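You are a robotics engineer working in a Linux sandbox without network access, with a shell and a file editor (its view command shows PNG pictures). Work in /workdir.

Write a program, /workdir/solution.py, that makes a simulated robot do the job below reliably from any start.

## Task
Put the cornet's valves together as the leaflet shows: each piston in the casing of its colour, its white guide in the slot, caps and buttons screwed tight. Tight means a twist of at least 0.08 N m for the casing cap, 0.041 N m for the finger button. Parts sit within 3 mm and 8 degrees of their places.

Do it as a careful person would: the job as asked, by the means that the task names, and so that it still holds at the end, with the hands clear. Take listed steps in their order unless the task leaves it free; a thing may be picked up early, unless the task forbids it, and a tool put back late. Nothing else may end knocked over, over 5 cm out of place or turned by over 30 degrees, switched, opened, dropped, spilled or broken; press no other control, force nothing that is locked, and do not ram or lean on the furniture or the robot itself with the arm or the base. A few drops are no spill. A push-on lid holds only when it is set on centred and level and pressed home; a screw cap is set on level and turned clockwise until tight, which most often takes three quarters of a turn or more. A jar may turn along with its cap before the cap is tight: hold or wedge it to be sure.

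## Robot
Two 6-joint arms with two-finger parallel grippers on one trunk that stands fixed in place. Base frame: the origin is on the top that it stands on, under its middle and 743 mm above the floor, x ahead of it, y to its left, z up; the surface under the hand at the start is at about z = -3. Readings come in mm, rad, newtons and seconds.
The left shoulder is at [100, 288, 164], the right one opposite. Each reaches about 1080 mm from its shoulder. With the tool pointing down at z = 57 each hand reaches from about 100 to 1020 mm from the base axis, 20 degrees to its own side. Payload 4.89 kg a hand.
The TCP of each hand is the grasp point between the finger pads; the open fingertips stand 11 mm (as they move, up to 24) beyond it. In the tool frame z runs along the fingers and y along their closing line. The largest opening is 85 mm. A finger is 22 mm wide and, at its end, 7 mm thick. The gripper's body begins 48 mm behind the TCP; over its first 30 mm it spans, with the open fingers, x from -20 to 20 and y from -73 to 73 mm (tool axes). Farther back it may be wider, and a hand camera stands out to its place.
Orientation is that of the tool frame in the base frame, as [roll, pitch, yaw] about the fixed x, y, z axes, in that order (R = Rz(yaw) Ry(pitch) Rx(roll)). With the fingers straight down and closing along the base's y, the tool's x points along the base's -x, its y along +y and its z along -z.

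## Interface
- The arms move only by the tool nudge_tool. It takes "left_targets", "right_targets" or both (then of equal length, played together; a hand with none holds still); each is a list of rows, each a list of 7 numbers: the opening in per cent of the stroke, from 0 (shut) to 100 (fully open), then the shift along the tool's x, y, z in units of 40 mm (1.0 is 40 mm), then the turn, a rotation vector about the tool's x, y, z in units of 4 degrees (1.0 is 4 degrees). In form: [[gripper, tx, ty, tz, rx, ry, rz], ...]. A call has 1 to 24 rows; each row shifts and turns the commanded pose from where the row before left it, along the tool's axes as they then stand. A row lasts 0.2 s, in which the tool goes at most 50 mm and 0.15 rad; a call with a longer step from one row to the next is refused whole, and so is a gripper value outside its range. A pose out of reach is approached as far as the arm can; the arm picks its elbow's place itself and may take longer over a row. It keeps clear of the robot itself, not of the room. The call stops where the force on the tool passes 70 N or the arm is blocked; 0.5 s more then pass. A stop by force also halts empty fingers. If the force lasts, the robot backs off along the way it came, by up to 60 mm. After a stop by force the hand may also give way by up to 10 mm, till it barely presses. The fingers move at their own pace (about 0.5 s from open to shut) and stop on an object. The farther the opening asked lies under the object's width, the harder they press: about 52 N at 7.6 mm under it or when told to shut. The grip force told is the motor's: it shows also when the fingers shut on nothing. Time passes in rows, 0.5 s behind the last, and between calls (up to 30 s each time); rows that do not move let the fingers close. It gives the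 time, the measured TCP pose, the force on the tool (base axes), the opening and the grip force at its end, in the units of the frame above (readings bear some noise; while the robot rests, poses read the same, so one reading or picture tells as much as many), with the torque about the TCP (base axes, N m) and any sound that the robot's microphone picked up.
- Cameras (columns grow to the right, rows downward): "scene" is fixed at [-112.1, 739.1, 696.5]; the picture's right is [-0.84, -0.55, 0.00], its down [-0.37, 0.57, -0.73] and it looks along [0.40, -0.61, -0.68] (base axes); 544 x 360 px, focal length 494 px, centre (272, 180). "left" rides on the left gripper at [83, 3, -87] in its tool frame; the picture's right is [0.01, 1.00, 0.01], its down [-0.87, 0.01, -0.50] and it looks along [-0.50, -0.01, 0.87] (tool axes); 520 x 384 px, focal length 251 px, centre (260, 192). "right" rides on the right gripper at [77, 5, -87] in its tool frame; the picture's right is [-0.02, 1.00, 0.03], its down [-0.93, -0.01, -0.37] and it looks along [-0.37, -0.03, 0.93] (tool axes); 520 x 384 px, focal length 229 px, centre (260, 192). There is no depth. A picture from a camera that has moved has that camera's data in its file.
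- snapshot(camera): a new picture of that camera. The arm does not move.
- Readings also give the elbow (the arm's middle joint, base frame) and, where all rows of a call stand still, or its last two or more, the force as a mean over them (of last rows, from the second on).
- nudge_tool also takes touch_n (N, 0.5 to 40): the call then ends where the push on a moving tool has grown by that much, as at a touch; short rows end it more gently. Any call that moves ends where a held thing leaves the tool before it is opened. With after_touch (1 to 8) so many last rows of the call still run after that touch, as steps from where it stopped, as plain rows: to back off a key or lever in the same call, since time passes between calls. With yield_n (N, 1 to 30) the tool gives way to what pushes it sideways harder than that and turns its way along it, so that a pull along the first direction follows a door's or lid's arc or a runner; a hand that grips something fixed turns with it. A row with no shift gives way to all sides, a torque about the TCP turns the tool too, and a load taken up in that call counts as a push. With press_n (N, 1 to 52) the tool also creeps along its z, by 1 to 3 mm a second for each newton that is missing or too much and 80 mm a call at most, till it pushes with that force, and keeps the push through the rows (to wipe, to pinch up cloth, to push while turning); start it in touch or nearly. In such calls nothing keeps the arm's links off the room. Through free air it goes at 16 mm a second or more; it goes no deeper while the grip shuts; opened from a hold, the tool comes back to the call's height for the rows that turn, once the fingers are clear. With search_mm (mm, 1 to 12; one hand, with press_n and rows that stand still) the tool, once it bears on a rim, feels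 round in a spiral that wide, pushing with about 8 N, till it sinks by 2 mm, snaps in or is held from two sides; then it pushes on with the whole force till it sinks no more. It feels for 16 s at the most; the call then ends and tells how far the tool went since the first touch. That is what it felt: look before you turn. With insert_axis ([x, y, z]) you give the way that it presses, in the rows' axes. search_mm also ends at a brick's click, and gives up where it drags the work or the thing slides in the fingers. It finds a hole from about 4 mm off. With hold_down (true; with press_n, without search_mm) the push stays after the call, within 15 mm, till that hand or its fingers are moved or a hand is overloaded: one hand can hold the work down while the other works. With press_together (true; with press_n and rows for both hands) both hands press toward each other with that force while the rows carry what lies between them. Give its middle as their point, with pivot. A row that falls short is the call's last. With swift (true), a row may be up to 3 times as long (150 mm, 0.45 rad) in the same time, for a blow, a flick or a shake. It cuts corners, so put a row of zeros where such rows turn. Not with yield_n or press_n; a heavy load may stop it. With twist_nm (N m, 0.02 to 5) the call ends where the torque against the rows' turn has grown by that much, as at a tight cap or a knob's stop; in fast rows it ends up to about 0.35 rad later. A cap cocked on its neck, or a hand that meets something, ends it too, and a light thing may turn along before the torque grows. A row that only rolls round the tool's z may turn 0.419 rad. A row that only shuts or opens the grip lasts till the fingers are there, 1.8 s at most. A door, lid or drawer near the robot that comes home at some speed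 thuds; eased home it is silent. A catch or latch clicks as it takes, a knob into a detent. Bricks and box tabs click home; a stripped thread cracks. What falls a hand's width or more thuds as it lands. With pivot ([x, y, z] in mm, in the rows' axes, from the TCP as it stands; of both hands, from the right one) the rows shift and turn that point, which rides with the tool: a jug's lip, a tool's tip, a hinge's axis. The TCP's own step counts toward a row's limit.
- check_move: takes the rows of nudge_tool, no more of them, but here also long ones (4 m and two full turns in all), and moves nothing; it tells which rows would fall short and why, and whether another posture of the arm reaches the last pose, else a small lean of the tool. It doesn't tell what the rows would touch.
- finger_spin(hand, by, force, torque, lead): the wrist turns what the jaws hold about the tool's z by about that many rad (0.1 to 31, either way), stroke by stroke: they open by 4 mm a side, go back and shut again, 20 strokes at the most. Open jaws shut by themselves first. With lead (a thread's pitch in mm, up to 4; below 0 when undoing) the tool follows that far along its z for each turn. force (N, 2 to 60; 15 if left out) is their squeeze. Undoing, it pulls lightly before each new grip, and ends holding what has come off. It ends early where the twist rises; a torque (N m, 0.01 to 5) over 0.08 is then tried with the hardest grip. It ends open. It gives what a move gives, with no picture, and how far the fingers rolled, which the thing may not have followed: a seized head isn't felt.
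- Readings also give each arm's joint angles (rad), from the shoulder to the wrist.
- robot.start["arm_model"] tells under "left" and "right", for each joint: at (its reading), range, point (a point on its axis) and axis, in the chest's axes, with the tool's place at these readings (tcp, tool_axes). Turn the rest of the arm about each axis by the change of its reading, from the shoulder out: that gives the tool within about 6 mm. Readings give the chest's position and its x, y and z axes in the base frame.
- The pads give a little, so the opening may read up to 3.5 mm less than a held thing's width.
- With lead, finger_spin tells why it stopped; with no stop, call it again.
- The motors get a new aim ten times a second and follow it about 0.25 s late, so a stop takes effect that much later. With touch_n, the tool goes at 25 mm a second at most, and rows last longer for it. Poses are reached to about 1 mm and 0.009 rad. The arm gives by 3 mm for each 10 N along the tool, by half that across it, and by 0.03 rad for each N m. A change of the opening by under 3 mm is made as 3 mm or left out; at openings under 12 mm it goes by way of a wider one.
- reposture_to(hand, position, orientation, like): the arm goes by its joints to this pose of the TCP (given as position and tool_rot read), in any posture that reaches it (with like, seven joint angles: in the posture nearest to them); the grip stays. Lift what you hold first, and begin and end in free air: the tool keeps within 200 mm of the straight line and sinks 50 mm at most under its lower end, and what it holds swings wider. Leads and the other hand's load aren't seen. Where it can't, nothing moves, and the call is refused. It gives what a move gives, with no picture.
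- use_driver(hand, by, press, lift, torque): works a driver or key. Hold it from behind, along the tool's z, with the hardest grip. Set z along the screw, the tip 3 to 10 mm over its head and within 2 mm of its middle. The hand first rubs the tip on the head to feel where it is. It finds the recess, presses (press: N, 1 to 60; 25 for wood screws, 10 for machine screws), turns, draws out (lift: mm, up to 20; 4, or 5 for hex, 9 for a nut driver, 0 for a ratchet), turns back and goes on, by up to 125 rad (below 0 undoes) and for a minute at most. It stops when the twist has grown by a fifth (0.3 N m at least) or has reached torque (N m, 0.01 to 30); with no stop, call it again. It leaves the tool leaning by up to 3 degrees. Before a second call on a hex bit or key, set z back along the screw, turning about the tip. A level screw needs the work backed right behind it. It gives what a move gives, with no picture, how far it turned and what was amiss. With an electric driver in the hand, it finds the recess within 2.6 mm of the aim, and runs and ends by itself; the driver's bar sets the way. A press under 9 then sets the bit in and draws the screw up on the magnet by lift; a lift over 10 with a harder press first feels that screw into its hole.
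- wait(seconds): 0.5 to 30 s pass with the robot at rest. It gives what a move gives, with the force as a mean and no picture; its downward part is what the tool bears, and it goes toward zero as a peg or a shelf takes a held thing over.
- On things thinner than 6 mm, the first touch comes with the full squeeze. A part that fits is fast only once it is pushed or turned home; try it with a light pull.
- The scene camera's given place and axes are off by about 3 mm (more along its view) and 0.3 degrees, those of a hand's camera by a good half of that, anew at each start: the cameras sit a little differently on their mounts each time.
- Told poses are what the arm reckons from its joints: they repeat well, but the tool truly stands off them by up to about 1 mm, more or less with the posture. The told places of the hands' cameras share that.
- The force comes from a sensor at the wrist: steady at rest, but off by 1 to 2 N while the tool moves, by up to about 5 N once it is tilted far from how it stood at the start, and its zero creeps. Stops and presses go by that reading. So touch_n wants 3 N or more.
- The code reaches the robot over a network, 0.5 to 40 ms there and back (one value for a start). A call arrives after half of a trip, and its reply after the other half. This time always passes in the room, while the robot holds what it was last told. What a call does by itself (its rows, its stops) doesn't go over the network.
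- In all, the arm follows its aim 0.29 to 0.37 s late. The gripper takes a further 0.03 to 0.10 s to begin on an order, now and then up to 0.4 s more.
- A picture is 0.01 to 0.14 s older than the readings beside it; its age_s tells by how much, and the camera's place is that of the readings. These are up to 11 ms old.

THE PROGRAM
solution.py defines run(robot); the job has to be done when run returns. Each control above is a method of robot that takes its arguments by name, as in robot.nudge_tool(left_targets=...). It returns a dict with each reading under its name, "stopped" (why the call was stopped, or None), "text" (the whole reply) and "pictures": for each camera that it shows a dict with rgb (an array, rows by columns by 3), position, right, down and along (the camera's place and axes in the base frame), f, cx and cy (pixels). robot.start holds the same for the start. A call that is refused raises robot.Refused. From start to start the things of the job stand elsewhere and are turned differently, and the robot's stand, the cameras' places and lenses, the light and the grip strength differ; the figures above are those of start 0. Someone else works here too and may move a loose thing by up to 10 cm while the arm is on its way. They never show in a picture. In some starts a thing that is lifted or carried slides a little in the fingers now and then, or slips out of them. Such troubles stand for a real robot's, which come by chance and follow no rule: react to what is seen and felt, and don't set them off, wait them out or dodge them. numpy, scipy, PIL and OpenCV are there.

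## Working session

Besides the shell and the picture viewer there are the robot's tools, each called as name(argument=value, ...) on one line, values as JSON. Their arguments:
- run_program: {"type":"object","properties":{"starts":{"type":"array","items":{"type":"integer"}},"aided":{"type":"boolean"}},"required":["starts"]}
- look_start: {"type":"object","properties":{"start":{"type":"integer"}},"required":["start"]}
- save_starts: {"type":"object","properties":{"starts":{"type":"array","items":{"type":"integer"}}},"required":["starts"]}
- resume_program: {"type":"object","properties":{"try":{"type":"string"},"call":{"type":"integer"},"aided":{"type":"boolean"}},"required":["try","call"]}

Start 0 reads:
t: 0.0
left_position: [211.1, 325.8, 357.5]
left_tool_rot: [3.14, 0.002, -3.141]
left_wrist_force: [0.0, 0.0, 0.0]
left_wrist_torque: [0.0, 0.0, 0.0]
left_finger_gap: 85.3
left_grasp_force: 0.1
left_joint angles: [-0.291, -0.904, 0.0, 2.019, 1.115, 1.571, -0.291]
left_elbow: [-258.0, 317.1, 427.0]
right_position: [474.2, 17.0, 392.9]
right_tool_rot: [3.14, 0.0, -3.141]
right_wrist_force: [0.0, 0.0, 0.0]
right_wrist_torque: [0.0, 0.0, 0.0]
right_finger_gap: 85.3
right_grasp_force: 0.0
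right_joint angles: [0.586, 0.236, 0.0, 1.189, 1.424, 1.569, 0.588]
right_elbow: [139.1, -359.2, 576.9]
chest position: [-0.0, -0.1, 163.8]
chest axes: [[1.0, 0.0003, 0.0], [-0.0003, 1.0, 0.0], [0.0, 0.0, 1.0]]
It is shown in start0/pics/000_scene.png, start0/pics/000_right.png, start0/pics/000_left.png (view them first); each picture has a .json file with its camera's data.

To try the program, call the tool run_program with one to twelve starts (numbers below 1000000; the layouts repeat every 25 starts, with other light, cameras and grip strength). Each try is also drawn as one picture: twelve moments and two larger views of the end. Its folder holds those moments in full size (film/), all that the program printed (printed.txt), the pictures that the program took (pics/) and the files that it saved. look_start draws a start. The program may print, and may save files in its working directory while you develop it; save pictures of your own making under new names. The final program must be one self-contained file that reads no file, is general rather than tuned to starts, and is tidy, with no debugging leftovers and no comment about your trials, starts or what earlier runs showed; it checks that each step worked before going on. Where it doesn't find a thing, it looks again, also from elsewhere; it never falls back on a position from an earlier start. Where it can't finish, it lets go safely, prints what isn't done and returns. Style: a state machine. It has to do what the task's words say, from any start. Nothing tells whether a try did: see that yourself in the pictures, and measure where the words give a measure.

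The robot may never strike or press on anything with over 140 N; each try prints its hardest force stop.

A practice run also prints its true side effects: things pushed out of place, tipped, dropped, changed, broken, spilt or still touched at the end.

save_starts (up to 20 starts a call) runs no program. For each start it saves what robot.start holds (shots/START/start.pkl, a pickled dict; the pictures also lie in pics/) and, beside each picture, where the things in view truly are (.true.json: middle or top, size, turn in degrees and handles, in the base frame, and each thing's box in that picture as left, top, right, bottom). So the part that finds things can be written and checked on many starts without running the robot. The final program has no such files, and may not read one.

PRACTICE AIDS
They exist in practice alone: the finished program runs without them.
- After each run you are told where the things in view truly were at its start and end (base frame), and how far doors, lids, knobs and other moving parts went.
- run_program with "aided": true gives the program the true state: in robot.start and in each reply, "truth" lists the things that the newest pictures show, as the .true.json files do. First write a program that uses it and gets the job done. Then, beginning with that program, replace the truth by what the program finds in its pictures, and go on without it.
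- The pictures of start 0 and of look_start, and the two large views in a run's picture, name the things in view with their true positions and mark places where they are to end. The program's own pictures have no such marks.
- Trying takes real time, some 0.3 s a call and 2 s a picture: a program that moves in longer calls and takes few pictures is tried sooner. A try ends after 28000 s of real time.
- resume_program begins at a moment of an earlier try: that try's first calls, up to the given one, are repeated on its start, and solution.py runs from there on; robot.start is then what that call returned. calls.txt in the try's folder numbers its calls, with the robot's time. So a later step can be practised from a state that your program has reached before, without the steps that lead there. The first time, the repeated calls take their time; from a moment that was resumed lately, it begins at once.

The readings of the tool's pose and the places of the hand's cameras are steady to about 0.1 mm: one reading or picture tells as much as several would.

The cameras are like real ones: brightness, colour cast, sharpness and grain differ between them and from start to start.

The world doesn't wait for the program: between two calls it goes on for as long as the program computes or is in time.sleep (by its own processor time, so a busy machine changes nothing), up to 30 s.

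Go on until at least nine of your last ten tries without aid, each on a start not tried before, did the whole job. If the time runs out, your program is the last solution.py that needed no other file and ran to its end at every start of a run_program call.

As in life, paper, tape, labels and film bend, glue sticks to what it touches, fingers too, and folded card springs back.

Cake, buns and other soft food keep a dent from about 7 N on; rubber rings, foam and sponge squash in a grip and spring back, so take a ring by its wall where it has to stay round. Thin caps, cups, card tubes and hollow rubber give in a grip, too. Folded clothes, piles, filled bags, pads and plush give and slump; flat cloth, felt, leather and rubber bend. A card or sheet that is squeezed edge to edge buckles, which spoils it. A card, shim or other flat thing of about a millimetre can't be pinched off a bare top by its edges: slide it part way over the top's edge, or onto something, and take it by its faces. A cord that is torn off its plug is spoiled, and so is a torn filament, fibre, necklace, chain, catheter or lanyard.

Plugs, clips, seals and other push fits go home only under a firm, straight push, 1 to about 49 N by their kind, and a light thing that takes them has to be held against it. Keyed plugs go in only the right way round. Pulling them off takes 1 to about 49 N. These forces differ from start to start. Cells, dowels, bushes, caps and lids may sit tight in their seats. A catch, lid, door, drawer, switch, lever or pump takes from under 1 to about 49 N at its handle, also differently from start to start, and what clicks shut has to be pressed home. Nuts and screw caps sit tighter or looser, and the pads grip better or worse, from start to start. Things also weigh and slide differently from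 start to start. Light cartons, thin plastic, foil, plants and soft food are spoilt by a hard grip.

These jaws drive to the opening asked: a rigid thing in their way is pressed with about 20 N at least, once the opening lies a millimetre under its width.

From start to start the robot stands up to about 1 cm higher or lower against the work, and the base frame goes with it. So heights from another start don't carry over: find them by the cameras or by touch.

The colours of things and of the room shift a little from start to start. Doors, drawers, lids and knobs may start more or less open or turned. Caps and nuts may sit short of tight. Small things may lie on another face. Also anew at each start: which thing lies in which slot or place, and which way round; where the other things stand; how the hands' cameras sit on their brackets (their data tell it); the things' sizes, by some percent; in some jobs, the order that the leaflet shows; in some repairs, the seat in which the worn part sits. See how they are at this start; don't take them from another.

```bash
cd /workdir; ls -laR . | head -50; cat start0/pics/*.json; nproc; free -g; python3 -c "import cv2, numpy, scipy; print(cv2.__version__, numpy.__version__, scipy.__version__)"
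```

```text
.:
total 16
drwxr-xr-x  4 agent agent 4096 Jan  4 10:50 .
drwxr-xr-x 22 root  root  4096 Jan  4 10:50 ..
drwxr-xr-x  2 agent agent 4096 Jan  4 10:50 pics
drwxr-xr-x  3 agent agent 4096 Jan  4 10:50 start0

./pics:
total 8
drwxr-xr-x 2 agent agent 4096 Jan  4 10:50 .
drwxr-xr-x 4 agent agent 4096 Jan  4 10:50 ..

./start0:
total 12
drwxr-xr-x 3 agent agent 4096 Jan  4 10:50 .
drwxr-xr-x 4 agent agent 4096 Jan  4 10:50 ..
drwxr-xr-x 2 agent agent 4096 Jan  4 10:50 pics

./start0/pics:
total 952
drwxr-xr-x 2 agent agent   4096 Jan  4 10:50 .
drwxr-xr-x 3 agent agent   4096 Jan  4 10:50 ..
-rw-r--r-- 1 agent agent    194 Jan  1  1970 000_left.json
-rw-r--r-- 1 agent agent 331777 Jan  1  1970 000_left.png
-rw-r--r-- 1 agent agent    195 Jan  1  1970 000_right.json
-rw-r--r-- 1 agent agent 318189 Jan  1  1970 000_right.png
-rw-r--r-- 1 agent agent    196 Jan  1  1970 000_scene.json
-rw-r--r-- 1 agent agent 296002 Jan  1  1970 000_scene.png
{"position": [130.3, 328.8, 444.7], "right": [-0.0054, 1.0, -0.0084], "down": [0.8674, 0.0088, 0.4977], "along": [0.4977, -0.0047, -0.8674], "f": 250.8, "cx": 260.0, "cy": 192.0, "age_s": 0.038}{"position": [398.7, 21.8, 480.3], "right": [0.0231, 0.9995, -0.0246], "down": [0.9279, -0.0122, 0.3726], "along": [0.372, -0.0315, -0.9277], "f": 229.0, "cx": 260.0, "cy": 192.0, "age_s": 0.026}{"position": [-112.1, 739.1, 696.5], "right": [-0.8357, -0.5492, 0.0], "down": [-0.3726, 0.567, -0.7346], "along": [0.4034, -0.6139, -0.6785], "f": 494.5, "cx": 272.0, "cy": 180.0, "age_s": 0.104}2
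               total        used        free      shared  buff/cache   available
Mem:               3           0           3           0           0           3
Swap:              0           0           0
4.12.0 2.3.5 1.16.1
```

View /workdir/start0/pics/000_scene.png

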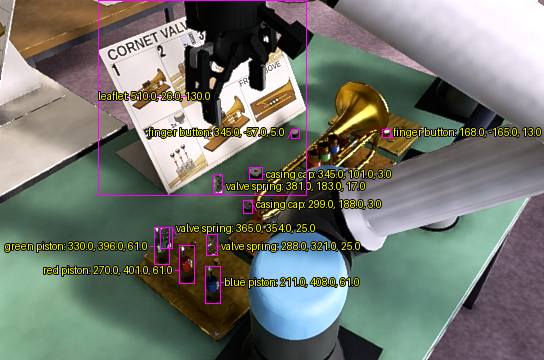

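View /workdir/start0/pics/000_right.png

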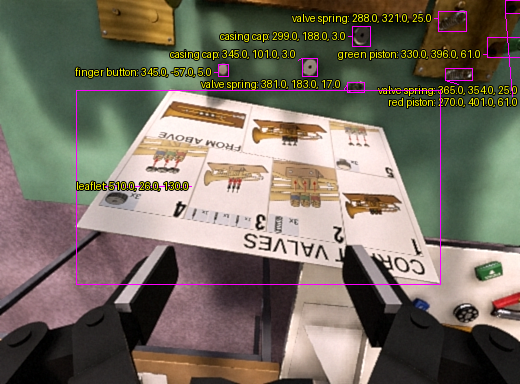

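View /workdir/start0/pics/000_left.png

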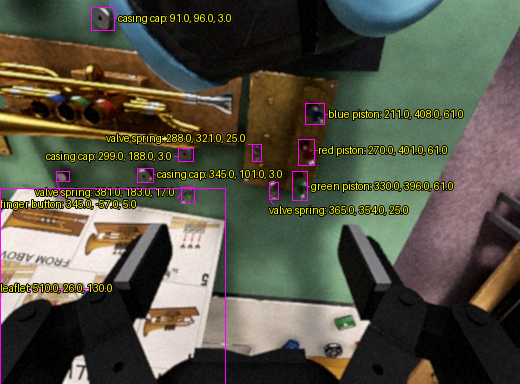

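save_starts(starts=[0,1,2,3,4,5,6,7,8,9,10,11])

```text
shots/0: start.pkl, pics/000_scene.true.json, pics/000_right.true.json, pics/000_left.true.json
shots/1: start.pkl, pics/000_scene.true.json, pics/000_right.true.json, pics/000_left.true.json
shots/2: start.pkl, pics/000_scene.true.json, pics/000_right.true.json, pics/000_left.true.json
shots/3: start.pkl, pics/000_scene.true.json, pics/000_right.true.json, pics/000_left.true.json
shots/4: start.pkl, pics/000_scene.true.json, pics/000_right.true.json, pics/000_left.true.json
shots/5: start.pkl, pics/000_scene.true.json, pics/000_right.true.json, pics/000_left.true.json
shots/6: start.pkl, pics/000_scene.true.json, pics/000_right.true.json, pics/000_left.true.json
shots/7: start.pkl, pics/000_scene.true.json, pics/000_right.true.json, pics/000_left.true.json
shots/8: start.pkl, pics/000_scene.true.json, pics/000_right.true.json, pics/000_left.true.json
shots/9: start.pkl, pics/000_scene.true.json, pics/000_right.true.json, pics/000_left.true.json
shots/10: start.pkl, pics/000_scene.true.json, pics/000_right.true.json, pics/000_left.true.json
shots/11: start.pkl, pics/000_scene.true.json, pics/000_right.true.json, pics/000_left.true.json
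```

look_start(start=1)

```text
t: 0.0
left_position: [554.2, 88.1, 330.5]
left_tool_rot: [-3.141, 0.0, -3.142]
left_wrist_force: [0.0, 0.0, 0.0]
left_wrist_torque: [0.0, 0.0, 0.0]
left_finger_gap: 85.1
left_grasp_force: 0.2
left_joint angles: [0.365, 0.208, 0.0, 1.381, 1.59, 1.571, 0.365]
left_elbow: [139.8, 382.2, 580.0]
right_position: [548.4, -420.2, 398.5]
right_tool_rot: [-3.142, 0.0, 3.141]
right_wrist_force: [0.0, 0.0, 0.0]
right_wrist_torque: [0.0, 0.0, 0.0]
right_finger_gap: 85.1
right_grasp_force: 0.1
right_joint angles: [-0.279, -0.045, 0.0, 1.484, 1.438, 1.571, -0.279]
right_elbow: [44.0, -408.0, 589.0]
chest position: [0.0, -0.0, 164.0]
chest axes: [[1.0, 0.0002, 0.0], [-0.0002, 1.0, 0.0], [0.0, 0.0, 1.0]]
pictures: runs/002_start1/pics/000_scene.png, runs/002_start1/pics/000_right.png, runs/002_start1/pics/000_left.png
```

```bash
cd /workdir; ls . shots/0/pics runs/*; cat shots/0/pics/000_scene.true.json; echo; cat shots/0/pics/000_left.true.json; python3 -c "
import pickle
d=pickle.load(open('shots/0/start.pkl','rb'))
for k,v in d.items():
    if k=='pictures':
        for c,p in v.items(): print(c,{a:(b if a!='rgb' else b.shape) for a,b in p.items()})
    else: print(k,v)
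"
```

```text
.:
pics
runs
shots
start0

runs/002_start1:
pics

shots/0/pics:
000_left.json
000_left.png
000_left.true.json
000_right.json
000_right.png
000_right.true.json
000_scene.json
000_scene.png
000_scene.true.json
{"time_s": 0.0, "things": [{"name": "valve spring", "centre": [365.0, 354.0, 25.0], "size": [16.0, 16.0, 39.0], "yaw": 161.0, "tilt": 0, "foot_top_z": [6.0, 45.0], "box": [160, 227, 172, 248]}, {"name": "red piston", "centre": [270.0, 401.0, 61.0], "size": [18.0, 20.0, 102.0], "yaw": -62.0, "tilt": 0, "foot_top_z": [10.0, 112.0], "box": [179, 245, 194, 283]}, {"name": "valve spring", "centre": [381.0, 183.0, 17.0], "size": [16.0, 16.0, 39.0], "yaw": -51.0, "tilt": 0, "foot_top_z": [-3.0, 36.0], "box": [213, 174, 222, 193]}, {"name": "green piston", "centre": [330.0, 396.0, 61.0], "size": [18.0, 20.0, 102.0], "yaw": -147.0, "tilt": 0, "foot_top_z": [10.0, 112.0], "box": [154, 227, 169, 264]}, {"name": "valve spring", "centre": [288.0, 321.0, 25.0], "size": [16.0, 16.0, 39.0], "yaw": -89.0, "tilt": 0, "foot_top_z": [6.0, 45.0], "box": [206, 234, 217, 255]}, {"name": "blue piston", "centre": [211.0, 408.0, 61.0], "size": [18.0, 20.0, 102.0], "yaw": -77.0, "tilt": 0, "foot_top_z": [10.0, 112.0], "box": [205, 266, 220, 303]}, {"name": "casing cap", "centre": [299.0, 188.0, 3.0], "size": [27.0, 27.0, 11.0], "yaw": 28.0, "tilt": 0, "foot_top_z": [-3.0, 8.0], "box": [243, 200, 252, 213]}, {"name": "finger button", "centre": [345.0, -57.0, 5.0], "size": [18.0, 18.0, 16.0], "yaw": 66.0, "tilt": 0, "foot_top_z": [-3.0, 13.0], "box": [291, 129, 299, 138]}, {"name": "casing cap", "centre": [345.0, 101.0, 3.0], "size": [27.0, 27.0, 11.0], "yaw": -167.0, "tilt": 0, "foot_top_z": [-3.0, 8.0], "box": [249, 167, 262, 179]}, {"name": "casing cap", "centre": [91.0, 96.0,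 3.0], "size": [27.0, 27.0, 11.0], "yaw": -67.0, "tilt": 0, "foot_top_z": [-3.0, 8.0]}, {"name": "finger button", "centre": [168.0, -165.0, 13.0], "size": [18.0, 18.0, 16.0], "yaw": 169.0, "tilt": 0, "foot_top_z": [5.0, 21.0], "box": [382, 129, 390, 137]}, {"name": "leaflet", "centre": [510.0, 26.0, 130.0], "size": [420.0, 193.0, 265.0], "yaw": -101.0, "tilt": 0, "foot_top_z": [-3.0, 263.0], "box": [98, 0, 306, 195]}]}
{"time_s": 0.0, "things": [{"name": "valve spring", "centre": [365.0, 354.0, 25.0], "size": [16.0, 16.0, 39.0], "yaw": 161.0, "tilt": 0, "foot_top_z": [6.0, 45.0], "box": [269, 182, 278, 199]}, {"name": "red piston", "centre": [270.0, 401.0, 61.0], "size": [18.0, 20.0, 102.0], "yaw": -62.0, "tilt": 0, "foot_top_z": [10.0, 112.0], "box": [298, 139, 314, 165]}, {"name": "valve spring", "centre": [381.0, 183.0, 17.0], "size": [16.0, 16.0, 39.0], "yaw": -51.0, "tilt": 0, "foot_top_z": [-3.0, 36.0], "box": [181, 187, 194, 203]}, {"name": "green piston", "centre": [330.0, 396.0, 61.0], "size": [18.0, 20.0, 102.0], "yaw": -147.0, "tilt": 0, "foot_top_z": [10.0, 112.0], "box": [292, 171, 307, 200]}, {"name": "valve spring", "centre": [288.0, 321.0, 25.0], "size": [16.0, 16.0, 39.0], "yaw": -89.0, "tilt": 0, "foot_top_z": [6.0, 45.0], "box": [252, 144, 261, 161]}, {"name": "blue piston", "centre": [211.0, 408.0, 61.0], "size": [18.0, 20.0, 102.0], "yaw": -77.0, "tilt": 0, "foot_top_z": [10.0, 112.0], "box": [305, 103, 324, 124]}, {"name": "casing cap", "centre": [299.0, 188.0, 3.0], "size": [27.0, 27.0, 11.0], "yaw": 28.0, "tilt": 0, "foot_top_z": [-3.0, 8.0], "box": [178, 148, 193, 161]}, {"name": "finger button", "centre": [345.0, -57.0, 5.0], "size": [18.0, 18.0, 16.0], "yaw": 66.0, "tilt": 0, "foot_top_z": [-3.0, 13.0], "box": [56, 171, 69, 181]}, {"name": "casing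 cap", "centre": [345.0, 101.0, 3.0], "size": [27.0, 27.0, 11.0], "yaw": -167.0, "tilt": 0, "foot_top_z": [-3.0, 8.0], "box": [137, 168, 153, 182]}, {"name": "casing cap", "centre": [91.0, 96.0, 3.0], "size": [27.0, 27.0, 11.0], "yaw": -67.0, "tilt": 0, "foot_top_z": [-3.0, 8.0], "box": [91, 7, 114, 30]}, {"name": "finger button", "centre": [168.0, -165.0, 13.0], "size": [18.0, 18.0, 16.0], "yaw": 169.0, "tilt": 0, "foot_top_z": [5.0, 21.0]}, {"name": "leaflet", "centre": [510.0, 26.0, 130.0], "size": [420.0, 193.0, 265.0], "yaw": -101.0, "tilt": 0, "foot_top_z": [-3.0, 263.0], "box": [0, 188, 225, 384]}]}stopped None
text t: 0.0
left_position: [211.1, 325.8, 357.5]
left_tool_rot: [3.14, 0.002, -3.141]
left_wrist_force: [0.0, 0.0, 0.0]
left_wrist_torque: [0.0, 0.0, 0.0]
left_finger_gap: 85.3
left_grasp_force: 0.1
left_joint angles: [-0.291, -0.904, 0.0, 2.019, 1.115, 1.571, -0.291]
left_elbow: [-258.0, 317.1, 427.0]
right_position: [474.2, 17.0, 392.9]
right_tool_rot: [3.14, 0.0, -3.141]
right_wrist_force: [0.0, 0.0, 0.0]
right_wrist_torque: [0.0, 0.0, 0.0]
right_finger_gap: 85.3
right_grasp_force: 0.0
right_joint angles: [0.586, 0.236, 0.0, 1.189, 1.424, 1.569, 0.588]
right_elbow: [139.1, -359.2, 576.9]
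chest position: [-0.0, -0.1, 163.8]
chest axes: [[1.0, 0.0003, 0.0], [-0.0003, 1.0, 0.0], [0.0, 0.0, 1.0]]
t 0.0
left_position [211.1, 325.8, 357.5]
left_tool_rot [3.14, 0.002, -3.141]
left_wrist_force [0.0, 0.0, 0.0]
left_wrist_torque [0.0, 0.0, 0.0]
left_finger_gap 85.3
left_grasp_force 0.1
left_joint angles [-0.291, -0.904, 0.0, 2.019, 1.115, 1.571, -0.291]
left_elbow [-258.0, 317.1, 427.0]
right_position [474.2, 17.0, 392.9]
right_tool_rot [3.14, 0.0, -3.141]
right_wrist_force [0.0, 0.0, 0.0]
right_wrist_torque [0.0, 0.0, 0.0]
right_finger_gap 85.3
right_grasp_force 0.0
right_joint angles [0.586, 0.236, 0.0, 1.189, 1.424, 1.569, 0.588]
right_elbow [139.1, -359.2, 576.9]
chest position [-0.0, -0.1, 163.8]
chest axes [[1.0, 0.0003, 0.0], [-0.0003, 1.0, 0.0], [0.0, 0.0, 1.0]]
scene {'position': array([-112.1,  739.1,  696.5]), 'right': array([-0.8357, -0.5492,  0.    ]), 'down': array([-0.3726,  0.567 , -0.7346]), 'along': array([ 0.4034, -0.6139, -0.6785]), 'f': 494.5, 'cx': 272.0, 'cy': 180.0, 'age_s': 0.104, 'rgb': (360, 544, 3)}
right {'position': array([398.7,  21.8, 480.3]), 'right': array([ 0.0231,  0.9995, -0.0246]), 'down': array([ 0.9279, -0.0122,  0.3726]), 'along': array([ 0.372 , -0.0315, -0.9277]), 'f': 229.0, 'cx': 260.0, 'cy': 192.0, 'age_s': 0.026, 'rgb': (384, 520, 3)}
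left {'position': array([130.3, 328.8, 444.7]), 'right': array([-0.0054,  1.    , -0.0084]), 'down': array([0.8674, 0.0088, 0.4977]), 'along': array([ 0.4977, -0.0047, -0.8674]), 'f': 250.8, 'cx': 260.0, 'cy': 192.0, 'age_s': 0.038, 'rgb': (384, 520, 3)}
arm_model {'left': {'at': [-0.29217, -0.90495, 0.0, 2.019, 1.11544, 1.57132, -0.29199], 'range': [[-2.96706, 2.96706], [-1.65806, 1.95477], [0.0, 0.0], [0.03491, 2.86234], [-1.15192, 4.76475], [-2.96706, 2.96706], [-3.05433, 3.05433]], 'point': [[60.0, 420.0, 0.0], [99.8, 287.9, 0.0], [99.8, 287.9, 0.0], [-258.0, 317.0, 262.6], [78.9, 418.4, 435.5], [115.5, 296.8, 435.5], [211.3, 325.7, 335.6]], 'axis': [[0.0, 0.0, -1.0], [-0.2881, 0.9576, 0.0], [0.0, 0.0, 0.0], [-0.2881, 0.9576, 0.0], [0.2881, -0.9576, 0.0], [0.9576, 0.2881, 0.0014], [-0.0012, -0.0009, 1.0]], 'slides': [False, False, False, False, False, False, False], 'tcp': [211.5, 325.8, 193.6], 'tool_axes': [[-1.0, -0.0002, -0.0012], [-0.0002, 1.0, 0.0009], [0.0012, 0.0009, -1.0]]}, 'right': {'at': [0.58695, 0.2351, 0.0, 1.18857, 1.42436, 1.5694, 0.58748], 'range': [[-2.96706, 2.96706], [-1.65806, 1.95477], [0.0, 0.0], [0.03491, 2.86234], [-1.15192, 4.76475], [-2.96706, 2.96706], [-3.05433, 3.05433]], 'point': [[60.0, -420.0, 0.0], [-16.4, -305.1, 0.0], [-16.4, -305.1, 0.0], [138.6, -359.3, 413.3], [461.4, -144.6, 470.8], [391.1, -38.8, 470.8], [474.3, 16.7, 370.9]], 'axis': [[0.0, 0.0, 1.0], [-0.5539, 0.8326, 0.0], [0.0, 0.0, 0.0], [-0.5539, 0.8326, 0.0], [0.5539, -0.8326, 0.0], [-0.8326, -0.5539, -0.0007], [-0.0001, 0.0015, -1.0]], 'slides': [False, False, False, False, False, False, False], 'tcp': [474.3, 16.9, 228.8], 'tool_axes': [[-1.0, 0.0004, 0.0001], [0.0004, 1.0, 0.0015], [-0.0001, 0.0015, -1.0]]}}
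```

View /workdir/runs/002_start1/pics/000_scene.png

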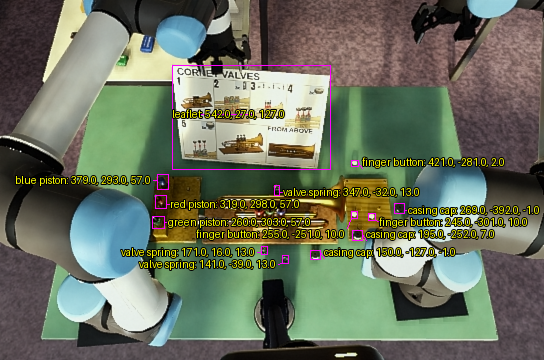

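save_starts(starts=[12,13,14,15,16,17,18,19,20,21,22,23,24])

```text
shots/12: start.pkl, pics/000_scene.true.json, pics/000_right.true.json, pics/000_left.true.json
shots/13: start.pkl, pics/000_scene.true.json, pics/000_right.true.json, pics/000_left.true.json
shots/14: start.pkl, pics/000_scene.true.json, pics/000_right.true.json, pics/000_left.true.json
shots/15: start.pkl, pics/000_scene.true.json, pics/000_right.true.json, pics/000_left.true.json
shots/16: start.pkl, pics/000_scene.true.json, pics/000_right.true.json, pics/000_left.true.json
shots/17: start.pkl, pics/000_scene.true.json, pics/000_right.true.json, pics/000_left.true.json
shots/18: start.pkl, pics/000_scene.true.json, pics/000_right.true.json, pics/000_left.true.json
shots/19: start.pkl, pics/000_scene.true.json, pics/000_right.true.json, pics/000_left.true.json
shots/20: start.pkl, pics/000_scene.true.json, pics/000_right.true.json, pics/000_left.true.json
shots/21: start.pkl, pics/000_scene.true.json, pics/000_right.true.json, pics/000_left.true.json
shots/22: start.pkl, pics/000_scene.true.json, pics/000_right.true.json, pics/000_left.true.json
shots/23: start.pkl, pics/000_scene.true.json, pics/000_right.true.json, pics/000_left.true.json
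shots/24: start.pkl, pics/000_scene.true.json, pics/000_right.true.json, pics/000_left.true.json
```

```bash
cd /workdir; mkdir -p dev; cat > dev/mos.py <<'E'
import pickle, numpy as np, cv2, json
ims=[]
for s in range(12):
    d=pickle.load(open(f'shots/{s}/start.pkl','rb'))
    im=d['pictures']['scene']['rgb'][:,:,::-1].copy()
    cv2.putText(im,str(s),(5,20),0,0.7,(0,255,255),2)
    ims.append(im)
cv2.imwrite('dev/m.png',np.vstack([np.hstack(ims[i*3:i*3+3]) for i in range(4)]))
E
python3 dev/mos.py
```

```text
(no output)
```

View /workdir/dev/m.png

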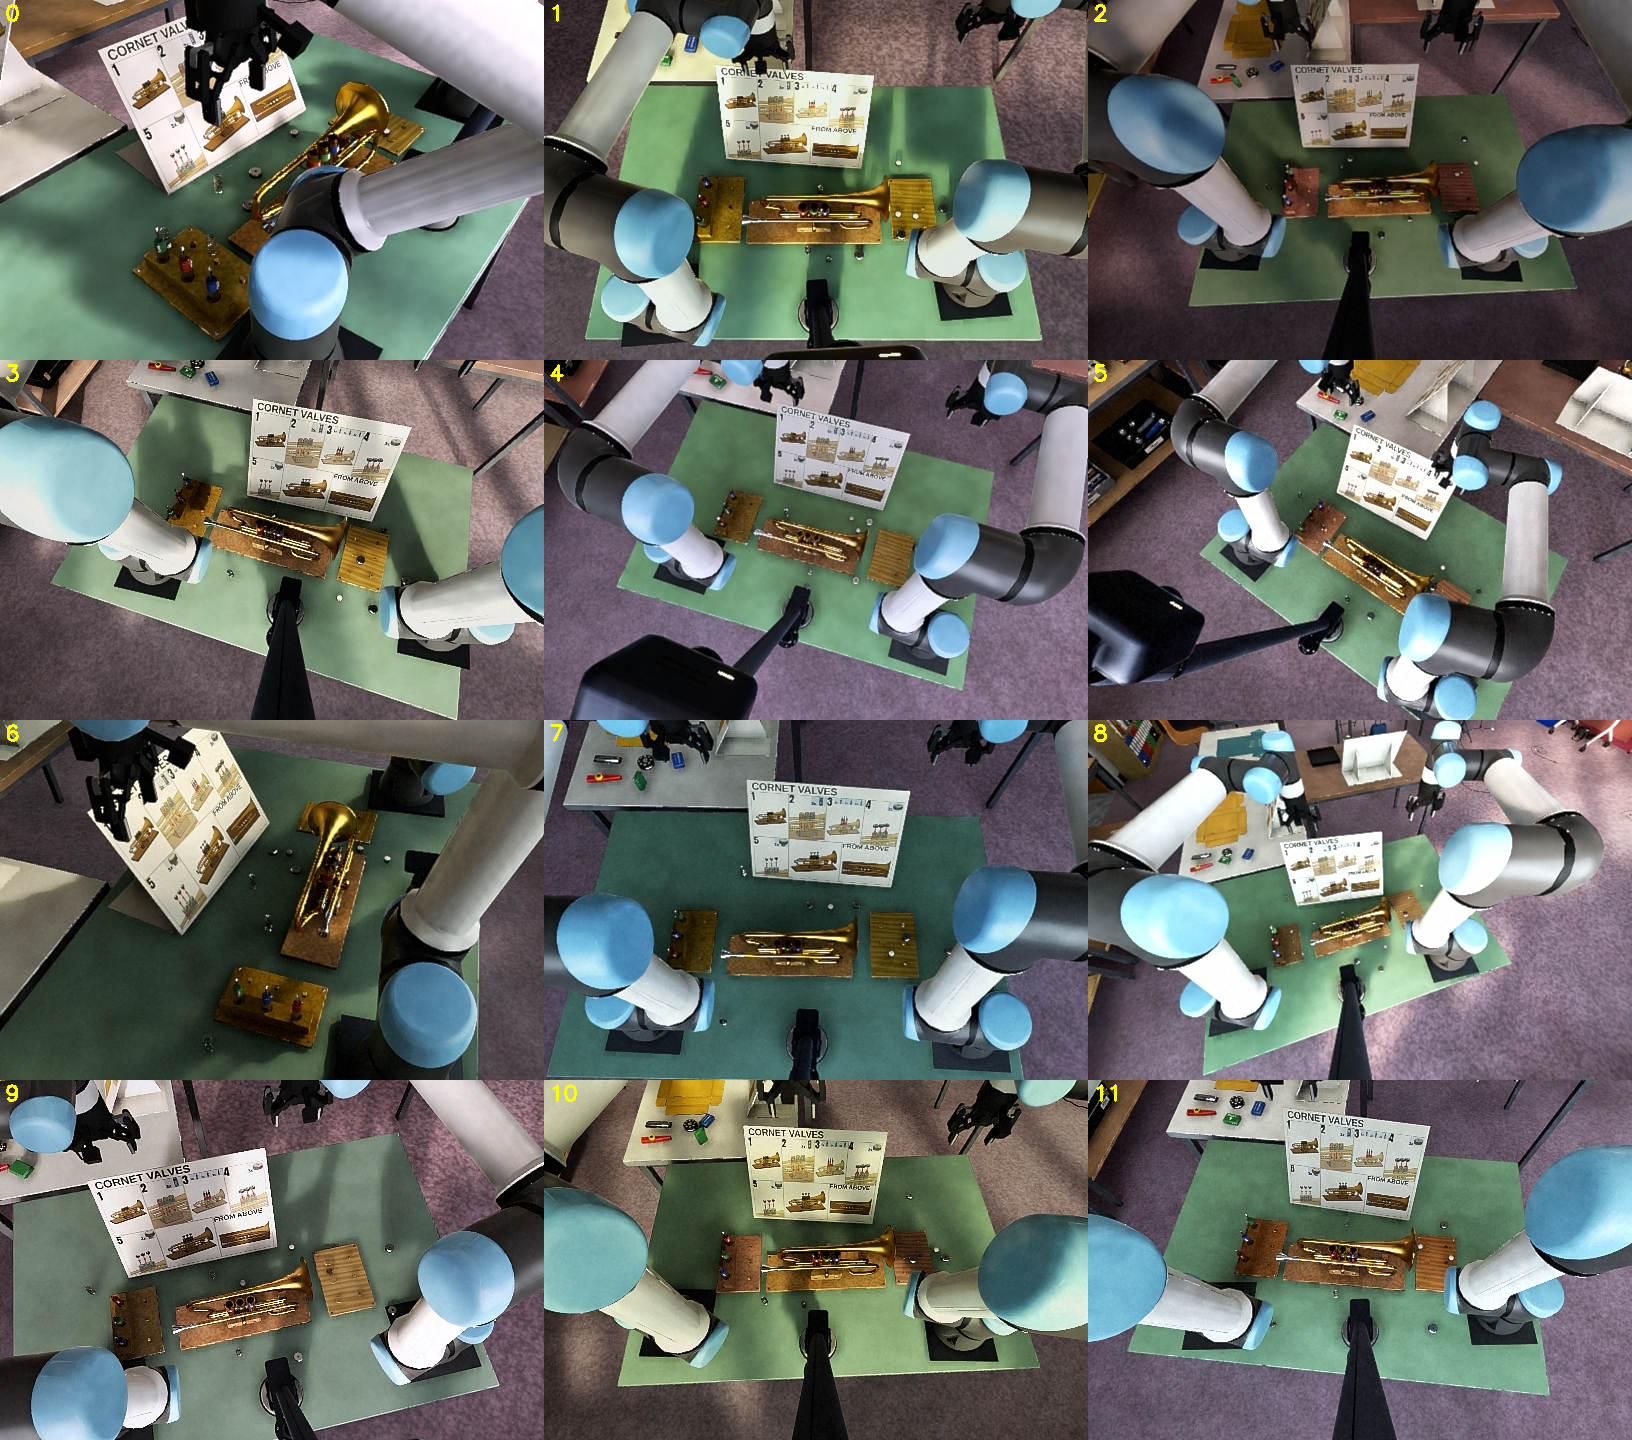

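```bash
cd /workdir; cat > dev/tab.py <<'E'
import pickle, numpy as np, cv2, json
import collections
img=np.full((800,1400,3),255,np.uint8)
def P(x,y): return (int(700-y),int(700-x))
for x in range(-100,700,100): cv2.line(img,P(x,700),P(x,-700),(220,220,220)); cv2.putText(img,str(x),P(x,695),0,0.4,(0,0,0))
for y in range(-600,700,100): cv2.line(img,P(700,y),P(-100,y),(220,220,220)); cv2.putText(img,str(y),P(-90,y),0,0.4,(0,0,0))
col={'valve spring':(0,0,0),'casing cap':(255,0,255),'finger button':(0,160,255),'red piston':(0,0,255),'green piston':(0,200,0),'blue piston':(255,0,0),'leaflet':(128,128,128)}
for s in range(25):
    th={}
    for c in ['scene','left','right']:
        for t in json.load(open(f'shots/{s}/pics/000_{c}.true.json'))['things']:
            th[(t['name'],tuple(t['centre']))]=t
    d=pickle.load(open(f'shots/{s}/start.pkl','rb'))
    print('---',s,'L',d['left_position'],'R',d['right_position'],'scene',d['pictures']['scene']['position'],[d['pictures'][c]['f'] for c in ['scene','left','right']], d['pictures']['left']['rgb'].shape)
    o=[]
    for k in sorted(th):
        t=th[k]
        cv2.circle(img,P(*t['centre'][:2]),4,col.get(t['name'],(0,255,255)),-1)
        if s<4: print('   ',{a:b for a,b in t.items() if a!='box'})
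    print('   ',dict(collections.Counter(k[0] for k in th)), {t['name'][:8]:t['size'] for t in th.values() if 'red' in t['name'] or 'pist' not in t['name']}, set(t['tilt'] for t in th.values()))
cv2.circle(img,P(60,420),75,(0,0,0));cv2.circle(img,P(60,-420),75,(0,0,0))
cv2.imwrite('dev/m.png',img)
E
python3 dev/tab.py | sed -e "s/'//g" -e 's/\.0\b//g' -e 's/blue piston: 1, //; s/green piston: 1, leaflet: 1, red piston: 1, //'
```

```text
--- 0 L [211.1, 325.8, 357.5] R [474.2, 17, 392.9] scene [-112.1  739.1  696.5] [494.5, 250.8, 229] (384, 520, 3)
    {name: blue piston, centre: [211, 408, 61], size: [18, 20, 102], yaw: -77, tilt: 0, foot_top_z: [10, 112]}
    {name: casing cap, centre: [91, 96, 3], size: [27, 27, 11], yaw: -67, tilt: 0, foot_top_z: [-3, 8]}
    {name: casing cap, centre: [299, 188, 3], size: [27, 27, 11], yaw: 28, tilt: 0, foot_top_z: [-3, 8]}
    {name: casing cap, centre: [345, 101, 3], size: [27, 27, 11], yaw: -167, tilt: 0, foot_top_z: [-3, 8]}
    {name: finger button, centre: [168, -165, 13], size: [18, 18, 16], yaw: 169, tilt: 0, foot_top_z: [5, 21]}
    {name: finger button, centre: [345, -57, 5], size: [18, 18, 16], yaw: 66, tilt: 0, foot_top_z: [-3, 13]}
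    {name: green piston, centre: [330, 396, 61], size: [18, 20, 102], yaw: -147, tilt: 0, foot_top_z: [10, 112]}
    {name: leaflet, centre: [510, 26, 130], size: [420, 193, 265], yaw: -101, tilt: 0, foot_top_z: [-3, 263]}
    {name: red piston, centre: [270, 401, 61], size: [18, 20, 102], yaw: -62, tilt: 0, foot_top_z: [10, 112]}
    {name: valve spring, centre: [288, 321, 25], size: [16, 16, 39], yaw: -89, tilt: 0, foot_top_z: [6, 45]}
    {name: valve spring, centre: [365, 354, 25], size: [16, 16, 39], yaw: 161, tilt: 0, foot_top_z: [6, 45]}
    {name: valve spring, centre: [381, 183, 17], size: [16, 16, 39], yaw: -51, tilt: 0, foot_top_z: [-3, 36]}
    {valve spring: 3, red piston: 1, green piston: 1, casing cap: 3, finger button: 2, leaflet: 1} {valve sp: [16, 16, 39], red pist: [18, 20, 102], casing c: [27, 27, 11], finger b: [18, 18, 16], leaflet: [420, 193, 265]} {0}
--- 1 L [554.2, 88.1, 330.5] R [548.4, -420.2, 398.5] scene [ -88.6   14.  1119.4] [400.9, 237.8, 239.1] (384, 520, 3)
    {name: blue piston, centre: [379, 293, 57], size: [18, 20, 101], yaw: -74, tilt: 0, foot_top_z: [7, 108]}
    {name: casing cap, centre: [150, -127, -1], size: [27, 27, 11], yaw: 86, tilt: 0, foot_top_z: [-6, 5]}
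    {name: casing cap, centre: [195, -252, 7], size: [27, 27, 11], yaw: -129, tilt: 0, foot_top_z: [2, 13]}
    {name: casing cap, centre: [269, -392, -1], size: [27, 27, 11], yaw: 178, tilt: 0, foot_top_z: [-6, 5]}
    {name: finger button, centre: [245, -301, 10], size: [18, 18, 15], yaw: -29, tilt: 0, foot_top_z: [2, 18]}
    {name: finger button, centre: [255, -251, 10], size: [18, 18, 15], yaw: 33, tilt: 0, foot_top_z: [2, 18]}
    {name: finger button, centre: [421, -281, 2], size: [18, 18, 15], yaw: 77, tilt: 0, foot_top_z: [-6, 10]}
    {name: green piston, centre: [260, 303, 57], size: [18, 20, 101], yaw: -144, tilt: 0, foot_top_z: [7, 108]}
    {name: leaflet, centre: [542, 27, 127], size: [420, 193, 265], yaw: -99, tilt: 0, foot_top_z: [-6, 259]}
    {name: red piston, centre: [319, 298, 57], size: [18, 20, 101], yaw: -59, tilt: 0, foot_top_z: [7, 108]}
    {name: valve spring, centre: [141, -39, 13], size: [16, 16, 39], yaw: -102, tilt: 0, foot_top_z: [-6, 33]}
    {name: valve spring, centre: [171, 16, 13], size: [16, 16, 39], yaw: -179, tilt: 0, foot_top_z: [-6, 33]}
    {name: valve spring, centre: [347, -32, 13], size: [16, 16, 39], yaw: -81, tilt: 0, foot_top_z: [-6, 33]}
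    {valve spring: 3, red piston: 1, green piston: 1, casing cap: 3, finger button: 3, leaflet: 1} {valve sp: [16, 16, 39], red pist: [18, 20, 101], casing c: [27, 27, 11], finger b: [18, 18, 15], leaflet: [420, 193, 265]} {0}
--- 2 L [579.4, 225, 327] R [519.9, -210.6, 378.5] scene [-99.3   2.3 842. ] [250.2, 275.2, 252.7] (384, 520, 3)
    {name: blue piston, centre: [176, 248, 58], size: [17, 18, 94], yaw: -65, tilt: 0, foot_top_z: [11, 105]}
    {name: casing cap, centre: [88, -69, 4], size: [25, 25, 10], yaw: -60, tilt: 0, foot_top_z: [-1, 9]}
    {name: casing cap, centre: [380, 53, 4], size: [25, 25, 10], yaw: -71, tilt: 0, foot_top_z: [-1, 9]}
    {name: casing cap, centre: [487, -402, 4], size: [25, 25, 10], yaw: 127, tilt: 0, foot_top_z: [-1, 9]}
    {name: finger button, centre: [373, -427, 7], size: [17, 17, 14], yaw: 82, tilt: 0, foot_top_z: [-1, 14]}
    {name: green piston, centre: [285, 258, 58], size: [17, 18, 94], yaw: -135, tilt: 0, foot_top_z: [11, 105]}
    {name: leaflet, centre: [529, 37, 132], size: [420, 193, 265], yaw: -87, tilt: 0, foot_top_z: [-1, 265]}
    {name: red piston, centre: [230, 252, 58], size: [17, 18, 94], yaw: -50, tilt: 0, foot_top_z: [11, 105]}
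    {name: valve spring, centre: [327, 83, 17], size: [15, 15, 36], yaw: 172, tilt: 0, foot_top_z: [-1, 35]}
    {red piston: 1, green piston: 1, valve spring: 1, casing cap: 3, finger button: 1, leaflet: 1} {red pist: [17, 18, 94], valve sp: [15, 15, 36], casing c: [25, 25, 10], finger b: [17, 17, 14], leaflet: [420, 193, 265]} {0}
--- 3 L [493.4, 267.3, 394.5] R [518.8, -213.8, 403.5] scene [-105.8   12.5  837.9] [280.5, 267.7, 253] (384, 520, 3)
    {name: blue piston, centre: [318, 389, 59], size: [18, 20, 99], yaw: -75, tilt: 0, foot_top_z: [9, 108]}
    {name: casing cap, centre: [60, -246, 2], size: [27, 27, 11], yaw: 66, tilt: 0, foot_top_z: [-4, 7]}
    {name: casing cap, centre: [164, -335, 2], size: [27, 27, 11], yaw: -86, tilt: 0, foot_top_z: [-4, 7]}
    {name: casing cap, centre: [196, -193, 10], size: [27, 27, 11], yaw: -98, tilt: 0, foot_top_z: [4, 15]}
    {name: finger button, centre: [69, -146, 4], size: [18, 18, 15], yaw: -90, tilt: 0, foot_top_z: [-4, 12]}
    {name: finger button, centre: [317, -257, 5], size: [18, 18, 15], yaw: 91, tilt: 90, foot_top_z: [-7, 18]}
    {name: green piston, centre: [200, 399, 59], size: [18, 20, 99], yaw: -145, tilt: 0, foot_top_z: [9, 108]}
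    {name: leaflet, centre: [437, -8, 129], size: [420, 193, 265], yaw: -91, tilt: 0, foot_top_z: [-4, 262]}
    {name: red piston, centre: [259, 393, 59], size: [18, 20, 99], yaw: -60, tilt: 0, foot_top_z: [9, 108]}
    {name: valve spring, centre: [69, 182, 15], size: [16, 16, 38], yaw: -41, tilt: 0, foot_top_z: [-4, 34]}
    {valve spring: 1, red piston: 1, green piston: 1, casing cap: 3, finger button: 2, leaflet: 1} {valve sp: [16, 16, 38], red pist: [18, 20, 99], casing c: [27, 27, 11], finger b: [18, 18, 15], leaflet: [420, 193, 265]} {0, 90}
--- 4 L [558.3, 223.9, 311.8] R [645.9, -308.2, 325.5] scene [ -49.6  -84.5 1117.9] [325.2, 249.5, 239.2] (384, 520, 3)
    {red piston: 1, green piston: 1, casing cap: 2, finger button: 1, leaflet: 1} {red pist: [16, 18, 93], casing c: [25, 25, 10], finger b: [17, 17, 14], leaflet: [420, 193, 265]} {0}
--- 5 L [616.7, 410, 324] R [556.5, -69, 308.1] scene [ -34.5 -171.9 1140.6] [311.7, 258.1, 224.3] (384, 520, 3)
    {red piston: 1, green piston: 1, casing cap: 2, finger button: 2, leaflet: 1, pick tin: 1, earplug case: 1} {red pist: [18, 20, 100], casing c: [27, 27, 11], finger b: [18, 18, 15], leaflet: [420, 193, 265], pick tin: [58, 42, 18], earplug : [63, 38, 20]} {0, 25, 180}
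--- 6 L [482.6, 286, 357.1] R [555, -81.6, 331.6] scene [181.4 769.4 738.3] [466.6, 228.2, 269.2] (384, 520, 3)
    {valve spring: 3, red piston: 1, green piston: 1, casing cap: 2, finger button: 3, leaflet: 1} {valve sp: [14, 14, 34], red pist: [16, 18, 90], casing c: [24, 24, 10], finger b: [16, 16, 14], leaflet: [420, 193, 265]} {0}
--- 7 L [575.9, 302, 381] R [647.3, -323.9, 329.2] scene [ -44.6  -26.  1064.5] [388.2, 273.9, 270.7] (384, 520, 3)
    {valve spring: 3, red piston: 1, green piston: 1, casing cap: 3, leaflet: 1} {valve sp: [14, 14, 35], red pist: [16, 18, 90], casing c: [24, 24, 10], leaflet: [420, 193, 265]} {0}
--- 8 L [557.4, 64.5, 317.3] R [551.7, -412.5, 303.2] scene [-94.9 -13.8 847.5] [203.7, 258.5, 250.6] (384, 520, 3)
    {red piston: 1, green piston: 1, valve spring: 1, finger button: 1, casing cap: 1, leaflet: 1} {red pist: [16, 17, 88], valve sp: [14, 14, 34], finger b: [16, 16, 13], casing c: [24, 24, 9], leaflet: [420, 193, 265]} {0}
--- 9 L [502.9, 248.7, 394.7] R [541.3, -148.8, 352.6] scene [ -60.6   41.9 1105.7] [423.5, 228.6, 244.9] (384, 520, 3)
    {valve spring: 3, red piston: 1, green piston: 1, casing cap: 3, finger button: 2, leaflet: 1} {valve sp: [14, 14, 35], red pist: [16, 18, 91], casing c: [25, 25, 10], finger b: [16, 16, 14], leaflet: [420, 193, 265]} {0}
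--- 10 L [470.3, 63.1, 390.7] R [471, -383.9, 313.4] scene [-101.2    1.   840.3] [277.8, 222.9, 264.6] (384, 520, 3)
    {valve spring: 2, red piston: 1, green piston: 1, casing cap: 3, finger button: 3, leaflet: 1} {valve sp: [16, 16, 38], red pist: [18, 20, 99], casing c: [27, 27, 11], finger b: [18, 18, 15], leaflet: [420, 193, 265]} {0}
--- 11 L [453.4, 140.8, 415.5] R [537.6, -334.1, 391.7] scene [-103.4   -1.2  838.7] [279.7, 236.7, 224.7] (384, 520, 3)
    {valve spring: 2, red piston: 1, green piston: 1, casing cap: 2, leaflet: 1} {valve sp: [16, 16, 38], red pist: [18, 20, 100], casing c: [27, 27, 11], leaflet: [420, 193, 265]} {0}
--- 12 L [522.7, 203.9, 387.6] R [528.1, -189.7, 402.2] scene [ -56.5   38.  1045.7] [363.2, 271.6, 259.4] (384, 520, 3)
    {valve spring: 3, red piston: 1, green piston: 1, casing cap: 3, finger button: 1, leaflet: 1} {valve sp: [15, 15, 37], red pist: [17, 19, 96], casing c: [26, 26, 10], finger b: [17, 17, 15], leaflet: [420, 193, 265]} {0, 180}
--- 13 L [498.9, 256.3, 374.2] R [466.9, -88.4, 386] scene [ -20.5 -109.4 1053.9] [347.6, 260.8, 270.3] (384, 520, 3)
    {red piston: 1, green piston: 1, casing cap: 3, finger button: 1, leaflet: 1} {red pist: [17, 18, 93], casing c: [25, 25, 10], finger b: [17, 17, 14], leaflet: [420, 193, 265]} {0}
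--- 14 L [626.8, 383.8, 336.9] R [540, -152.5, 335.5] scene [ 187.8 -858.8  411.6] [446.8, 271.1, 277.6] (384, 520, 3)
    {valve spring: 2, red piston: 1, green piston: 1, finger button: 2, casing cap: 2, leaflet: 1, pick tin: 1, earplug case: 1, pitchpipe: 1} {valve sp: [15, 15, 35], red pist: [16, 18, 92], finger b: [17, 17, 14], casing c: [25, 25, 10], leaflet: [420, 193, 265], pick tin: [55, 40, 17], earplug : [68, 41, 22], pitchpip: [50, 50, 17]} {0, 24, 180}
--- 15 L [515.2, 219.7, 370] R [519.5, -211.6, 372] scene [ -10.4  -20.7 1054.3] [351, 243.9, 271.6] (384, 520, 3)
    {valve spring: 2, red piston: 1, green piston: 1, casing cap: 3, leaflet: 1} {valve sp: [14, 14, 33], red pist: [15, 17, 87], casing c: [23, 23, 9], leaflet: [420, 193, 265]} {0}
--- 16 L [545.7, 132.7, 349.1] R [440.7, -347.1, 384.5] scene [  22.6 -305.8 1014. ] [380.4, 226.9, 274.8] (384, 520, 3)
    {valve spring: 3, red piston: 1, green piston: 1, casing cap: 3, finger button: 2, leaflet: 1} {valve sp: [15, 15, 37], red pist: [17, 19, 96], casing c: [26, 26, 10], finger b: [17, 17, 15], leaflet: [420, 193, 265]} {0}
--- 17 L [618.6, 483, 311.3] R [554, -86.9, 340.8] scene [  75.7 -786.8  762.6] [494.5, 240.8, 275.4] (384, 520, 3)
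    {valve spring: 2, red piston: 1, green piston: 1, casing cap: 2, finger button: 3, leaflet: 1, pick tin: 1, earplug case: 1, pitchpipe: 1, kazoo: 1, mouth organ: 1} {valve sp: [16, 16, 38], red pist: [18, 20, 100], casing c: [27, 27, 11], finger b: [18, 18, 15], leaflet: [420, 193, 265], pick tin: [54, 39, 17], earplug : [67, 41, 21], pitchpip: [51, 51, 19], kazoo: [116, 25, 24], mouth or: [97, 26, 20]} {0, 180}
--- 18 L [525.7, 194.5, 380.3] R [521.8, -205.9, 365.1] scene [ -32.4  -65.2 1136.6] [319, 230.1, 275.6] (384, 520, 3)
    {red piston: 1, valve spring: 2, green piston: 1, casing cap: 3, finger button: 1, leaflet: 1} {red pist: [17, 18, 93], valve sp: [15, 15, 36], casing c: [25, 25, 10], finger b: [17, 17, 14], leaflet: [420, 193, 265]} {0}
--- 19 L [463.9, 102.8, 374.6] R [472.5, -302.8, 382.6] scene [-121.3  158.9 1429.7] [494.5, 237.5, 262.2] (384, 520, 3)
    {valve spring: 2, red piston: 1, green piston: 1, casing cap: 3, finger button: 3, leaflet: 1} {valve sp: [16, 16, 39], red pist: [18, 20, 101], casing c: [27, 27, 11], finger b: [18, 18, 15], leaflet: [420, 193, 265]} {0}
--- 20 L [468.4, 533.8, 379.8] R [473.8, 26.3, 386] scene [-106.2 1233.7  872.5] [494.5, 261.4, 247] (384, 520, 3)
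    {valve spring: 3, red piston: 1, green piston: 1, finger button: 1, casing cap: 1, leaflet: 1} {valve sp: [14, 14, 33], red pist: [16, 17, 87], finger b: [16, 16, 13], casing c: [24, 24, 9], leaflet: [420, 193, 265]} {0}
--- 21 L [519.2, 213, 304] R [507.6, -239.2, 317] scene [-96.8  -7.2 844.5] [209.1, 229.5, 249.1] (384, 520, 3)
    {red piston: 1, valve spring: 1, green piston: 1, casing cap: 2, finger button: 1, leaflet: 1} {red pist: [17, 19, 94], valve sp: [15, 15, 36], casing c: [26, 26, 10], finger b: [17, 17, 14], leaflet: [420, 193, 265]} {0}
--- 22 L [453.1, 141.6, 401.8] R [547.8, -301.5, 404.5] scene [-283.7 1485.   678.8] [494.5, 269.9, 233.1] (384, 520, 3)
    {red piston: 1, valve spring: 2, green piston: 1, finger button: 1, casing cap: 1, leaflet: 1} {red pist: [17, 19, 95], valve sp: [15, 15, 36], finger b: [17, 17, 15], casing c: [26, 26, 10], leaflet: [420, 193, 265]} {0}
--- 23 L [643.5, 343.7, 309.3] R [462.8, -102.7, 388.7] scene [201.6 901.4 690.5] [424.6, 255.1, 237.4] (384, 520, 3)
    {valve spring: 3, red piston: 1, green piston: 1, casing cap: 3, finger button: 2, leaflet: 1, earplug case: 1} {valve sp: [15, 15, 35], red pist: [16, 18, 92], casing c: [25, 25, 10], finger b: [17, 17, 14], leaflet: [420, 193, 265], earplug : [68, 41, 19]} {0, 90}
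--- 24 L [533.2, 172.9, 363] R [572.7, -286.5, 348] scene [  84.1 -860.5  348.3] [437.9, 235.1, 227.3] (384, 520, 3)
    {red piston: 1, green piston: 1, valve spring: 1, casing cap: 3, finger button: 2, leaflet: 1} {red pist: [17, 18, 93], valve sp: [15, 15, 36], casing c: [25, 25, 10], finger b: [17, 17, 14], leaflet: [420, 193, 265]} {0, 27}
```

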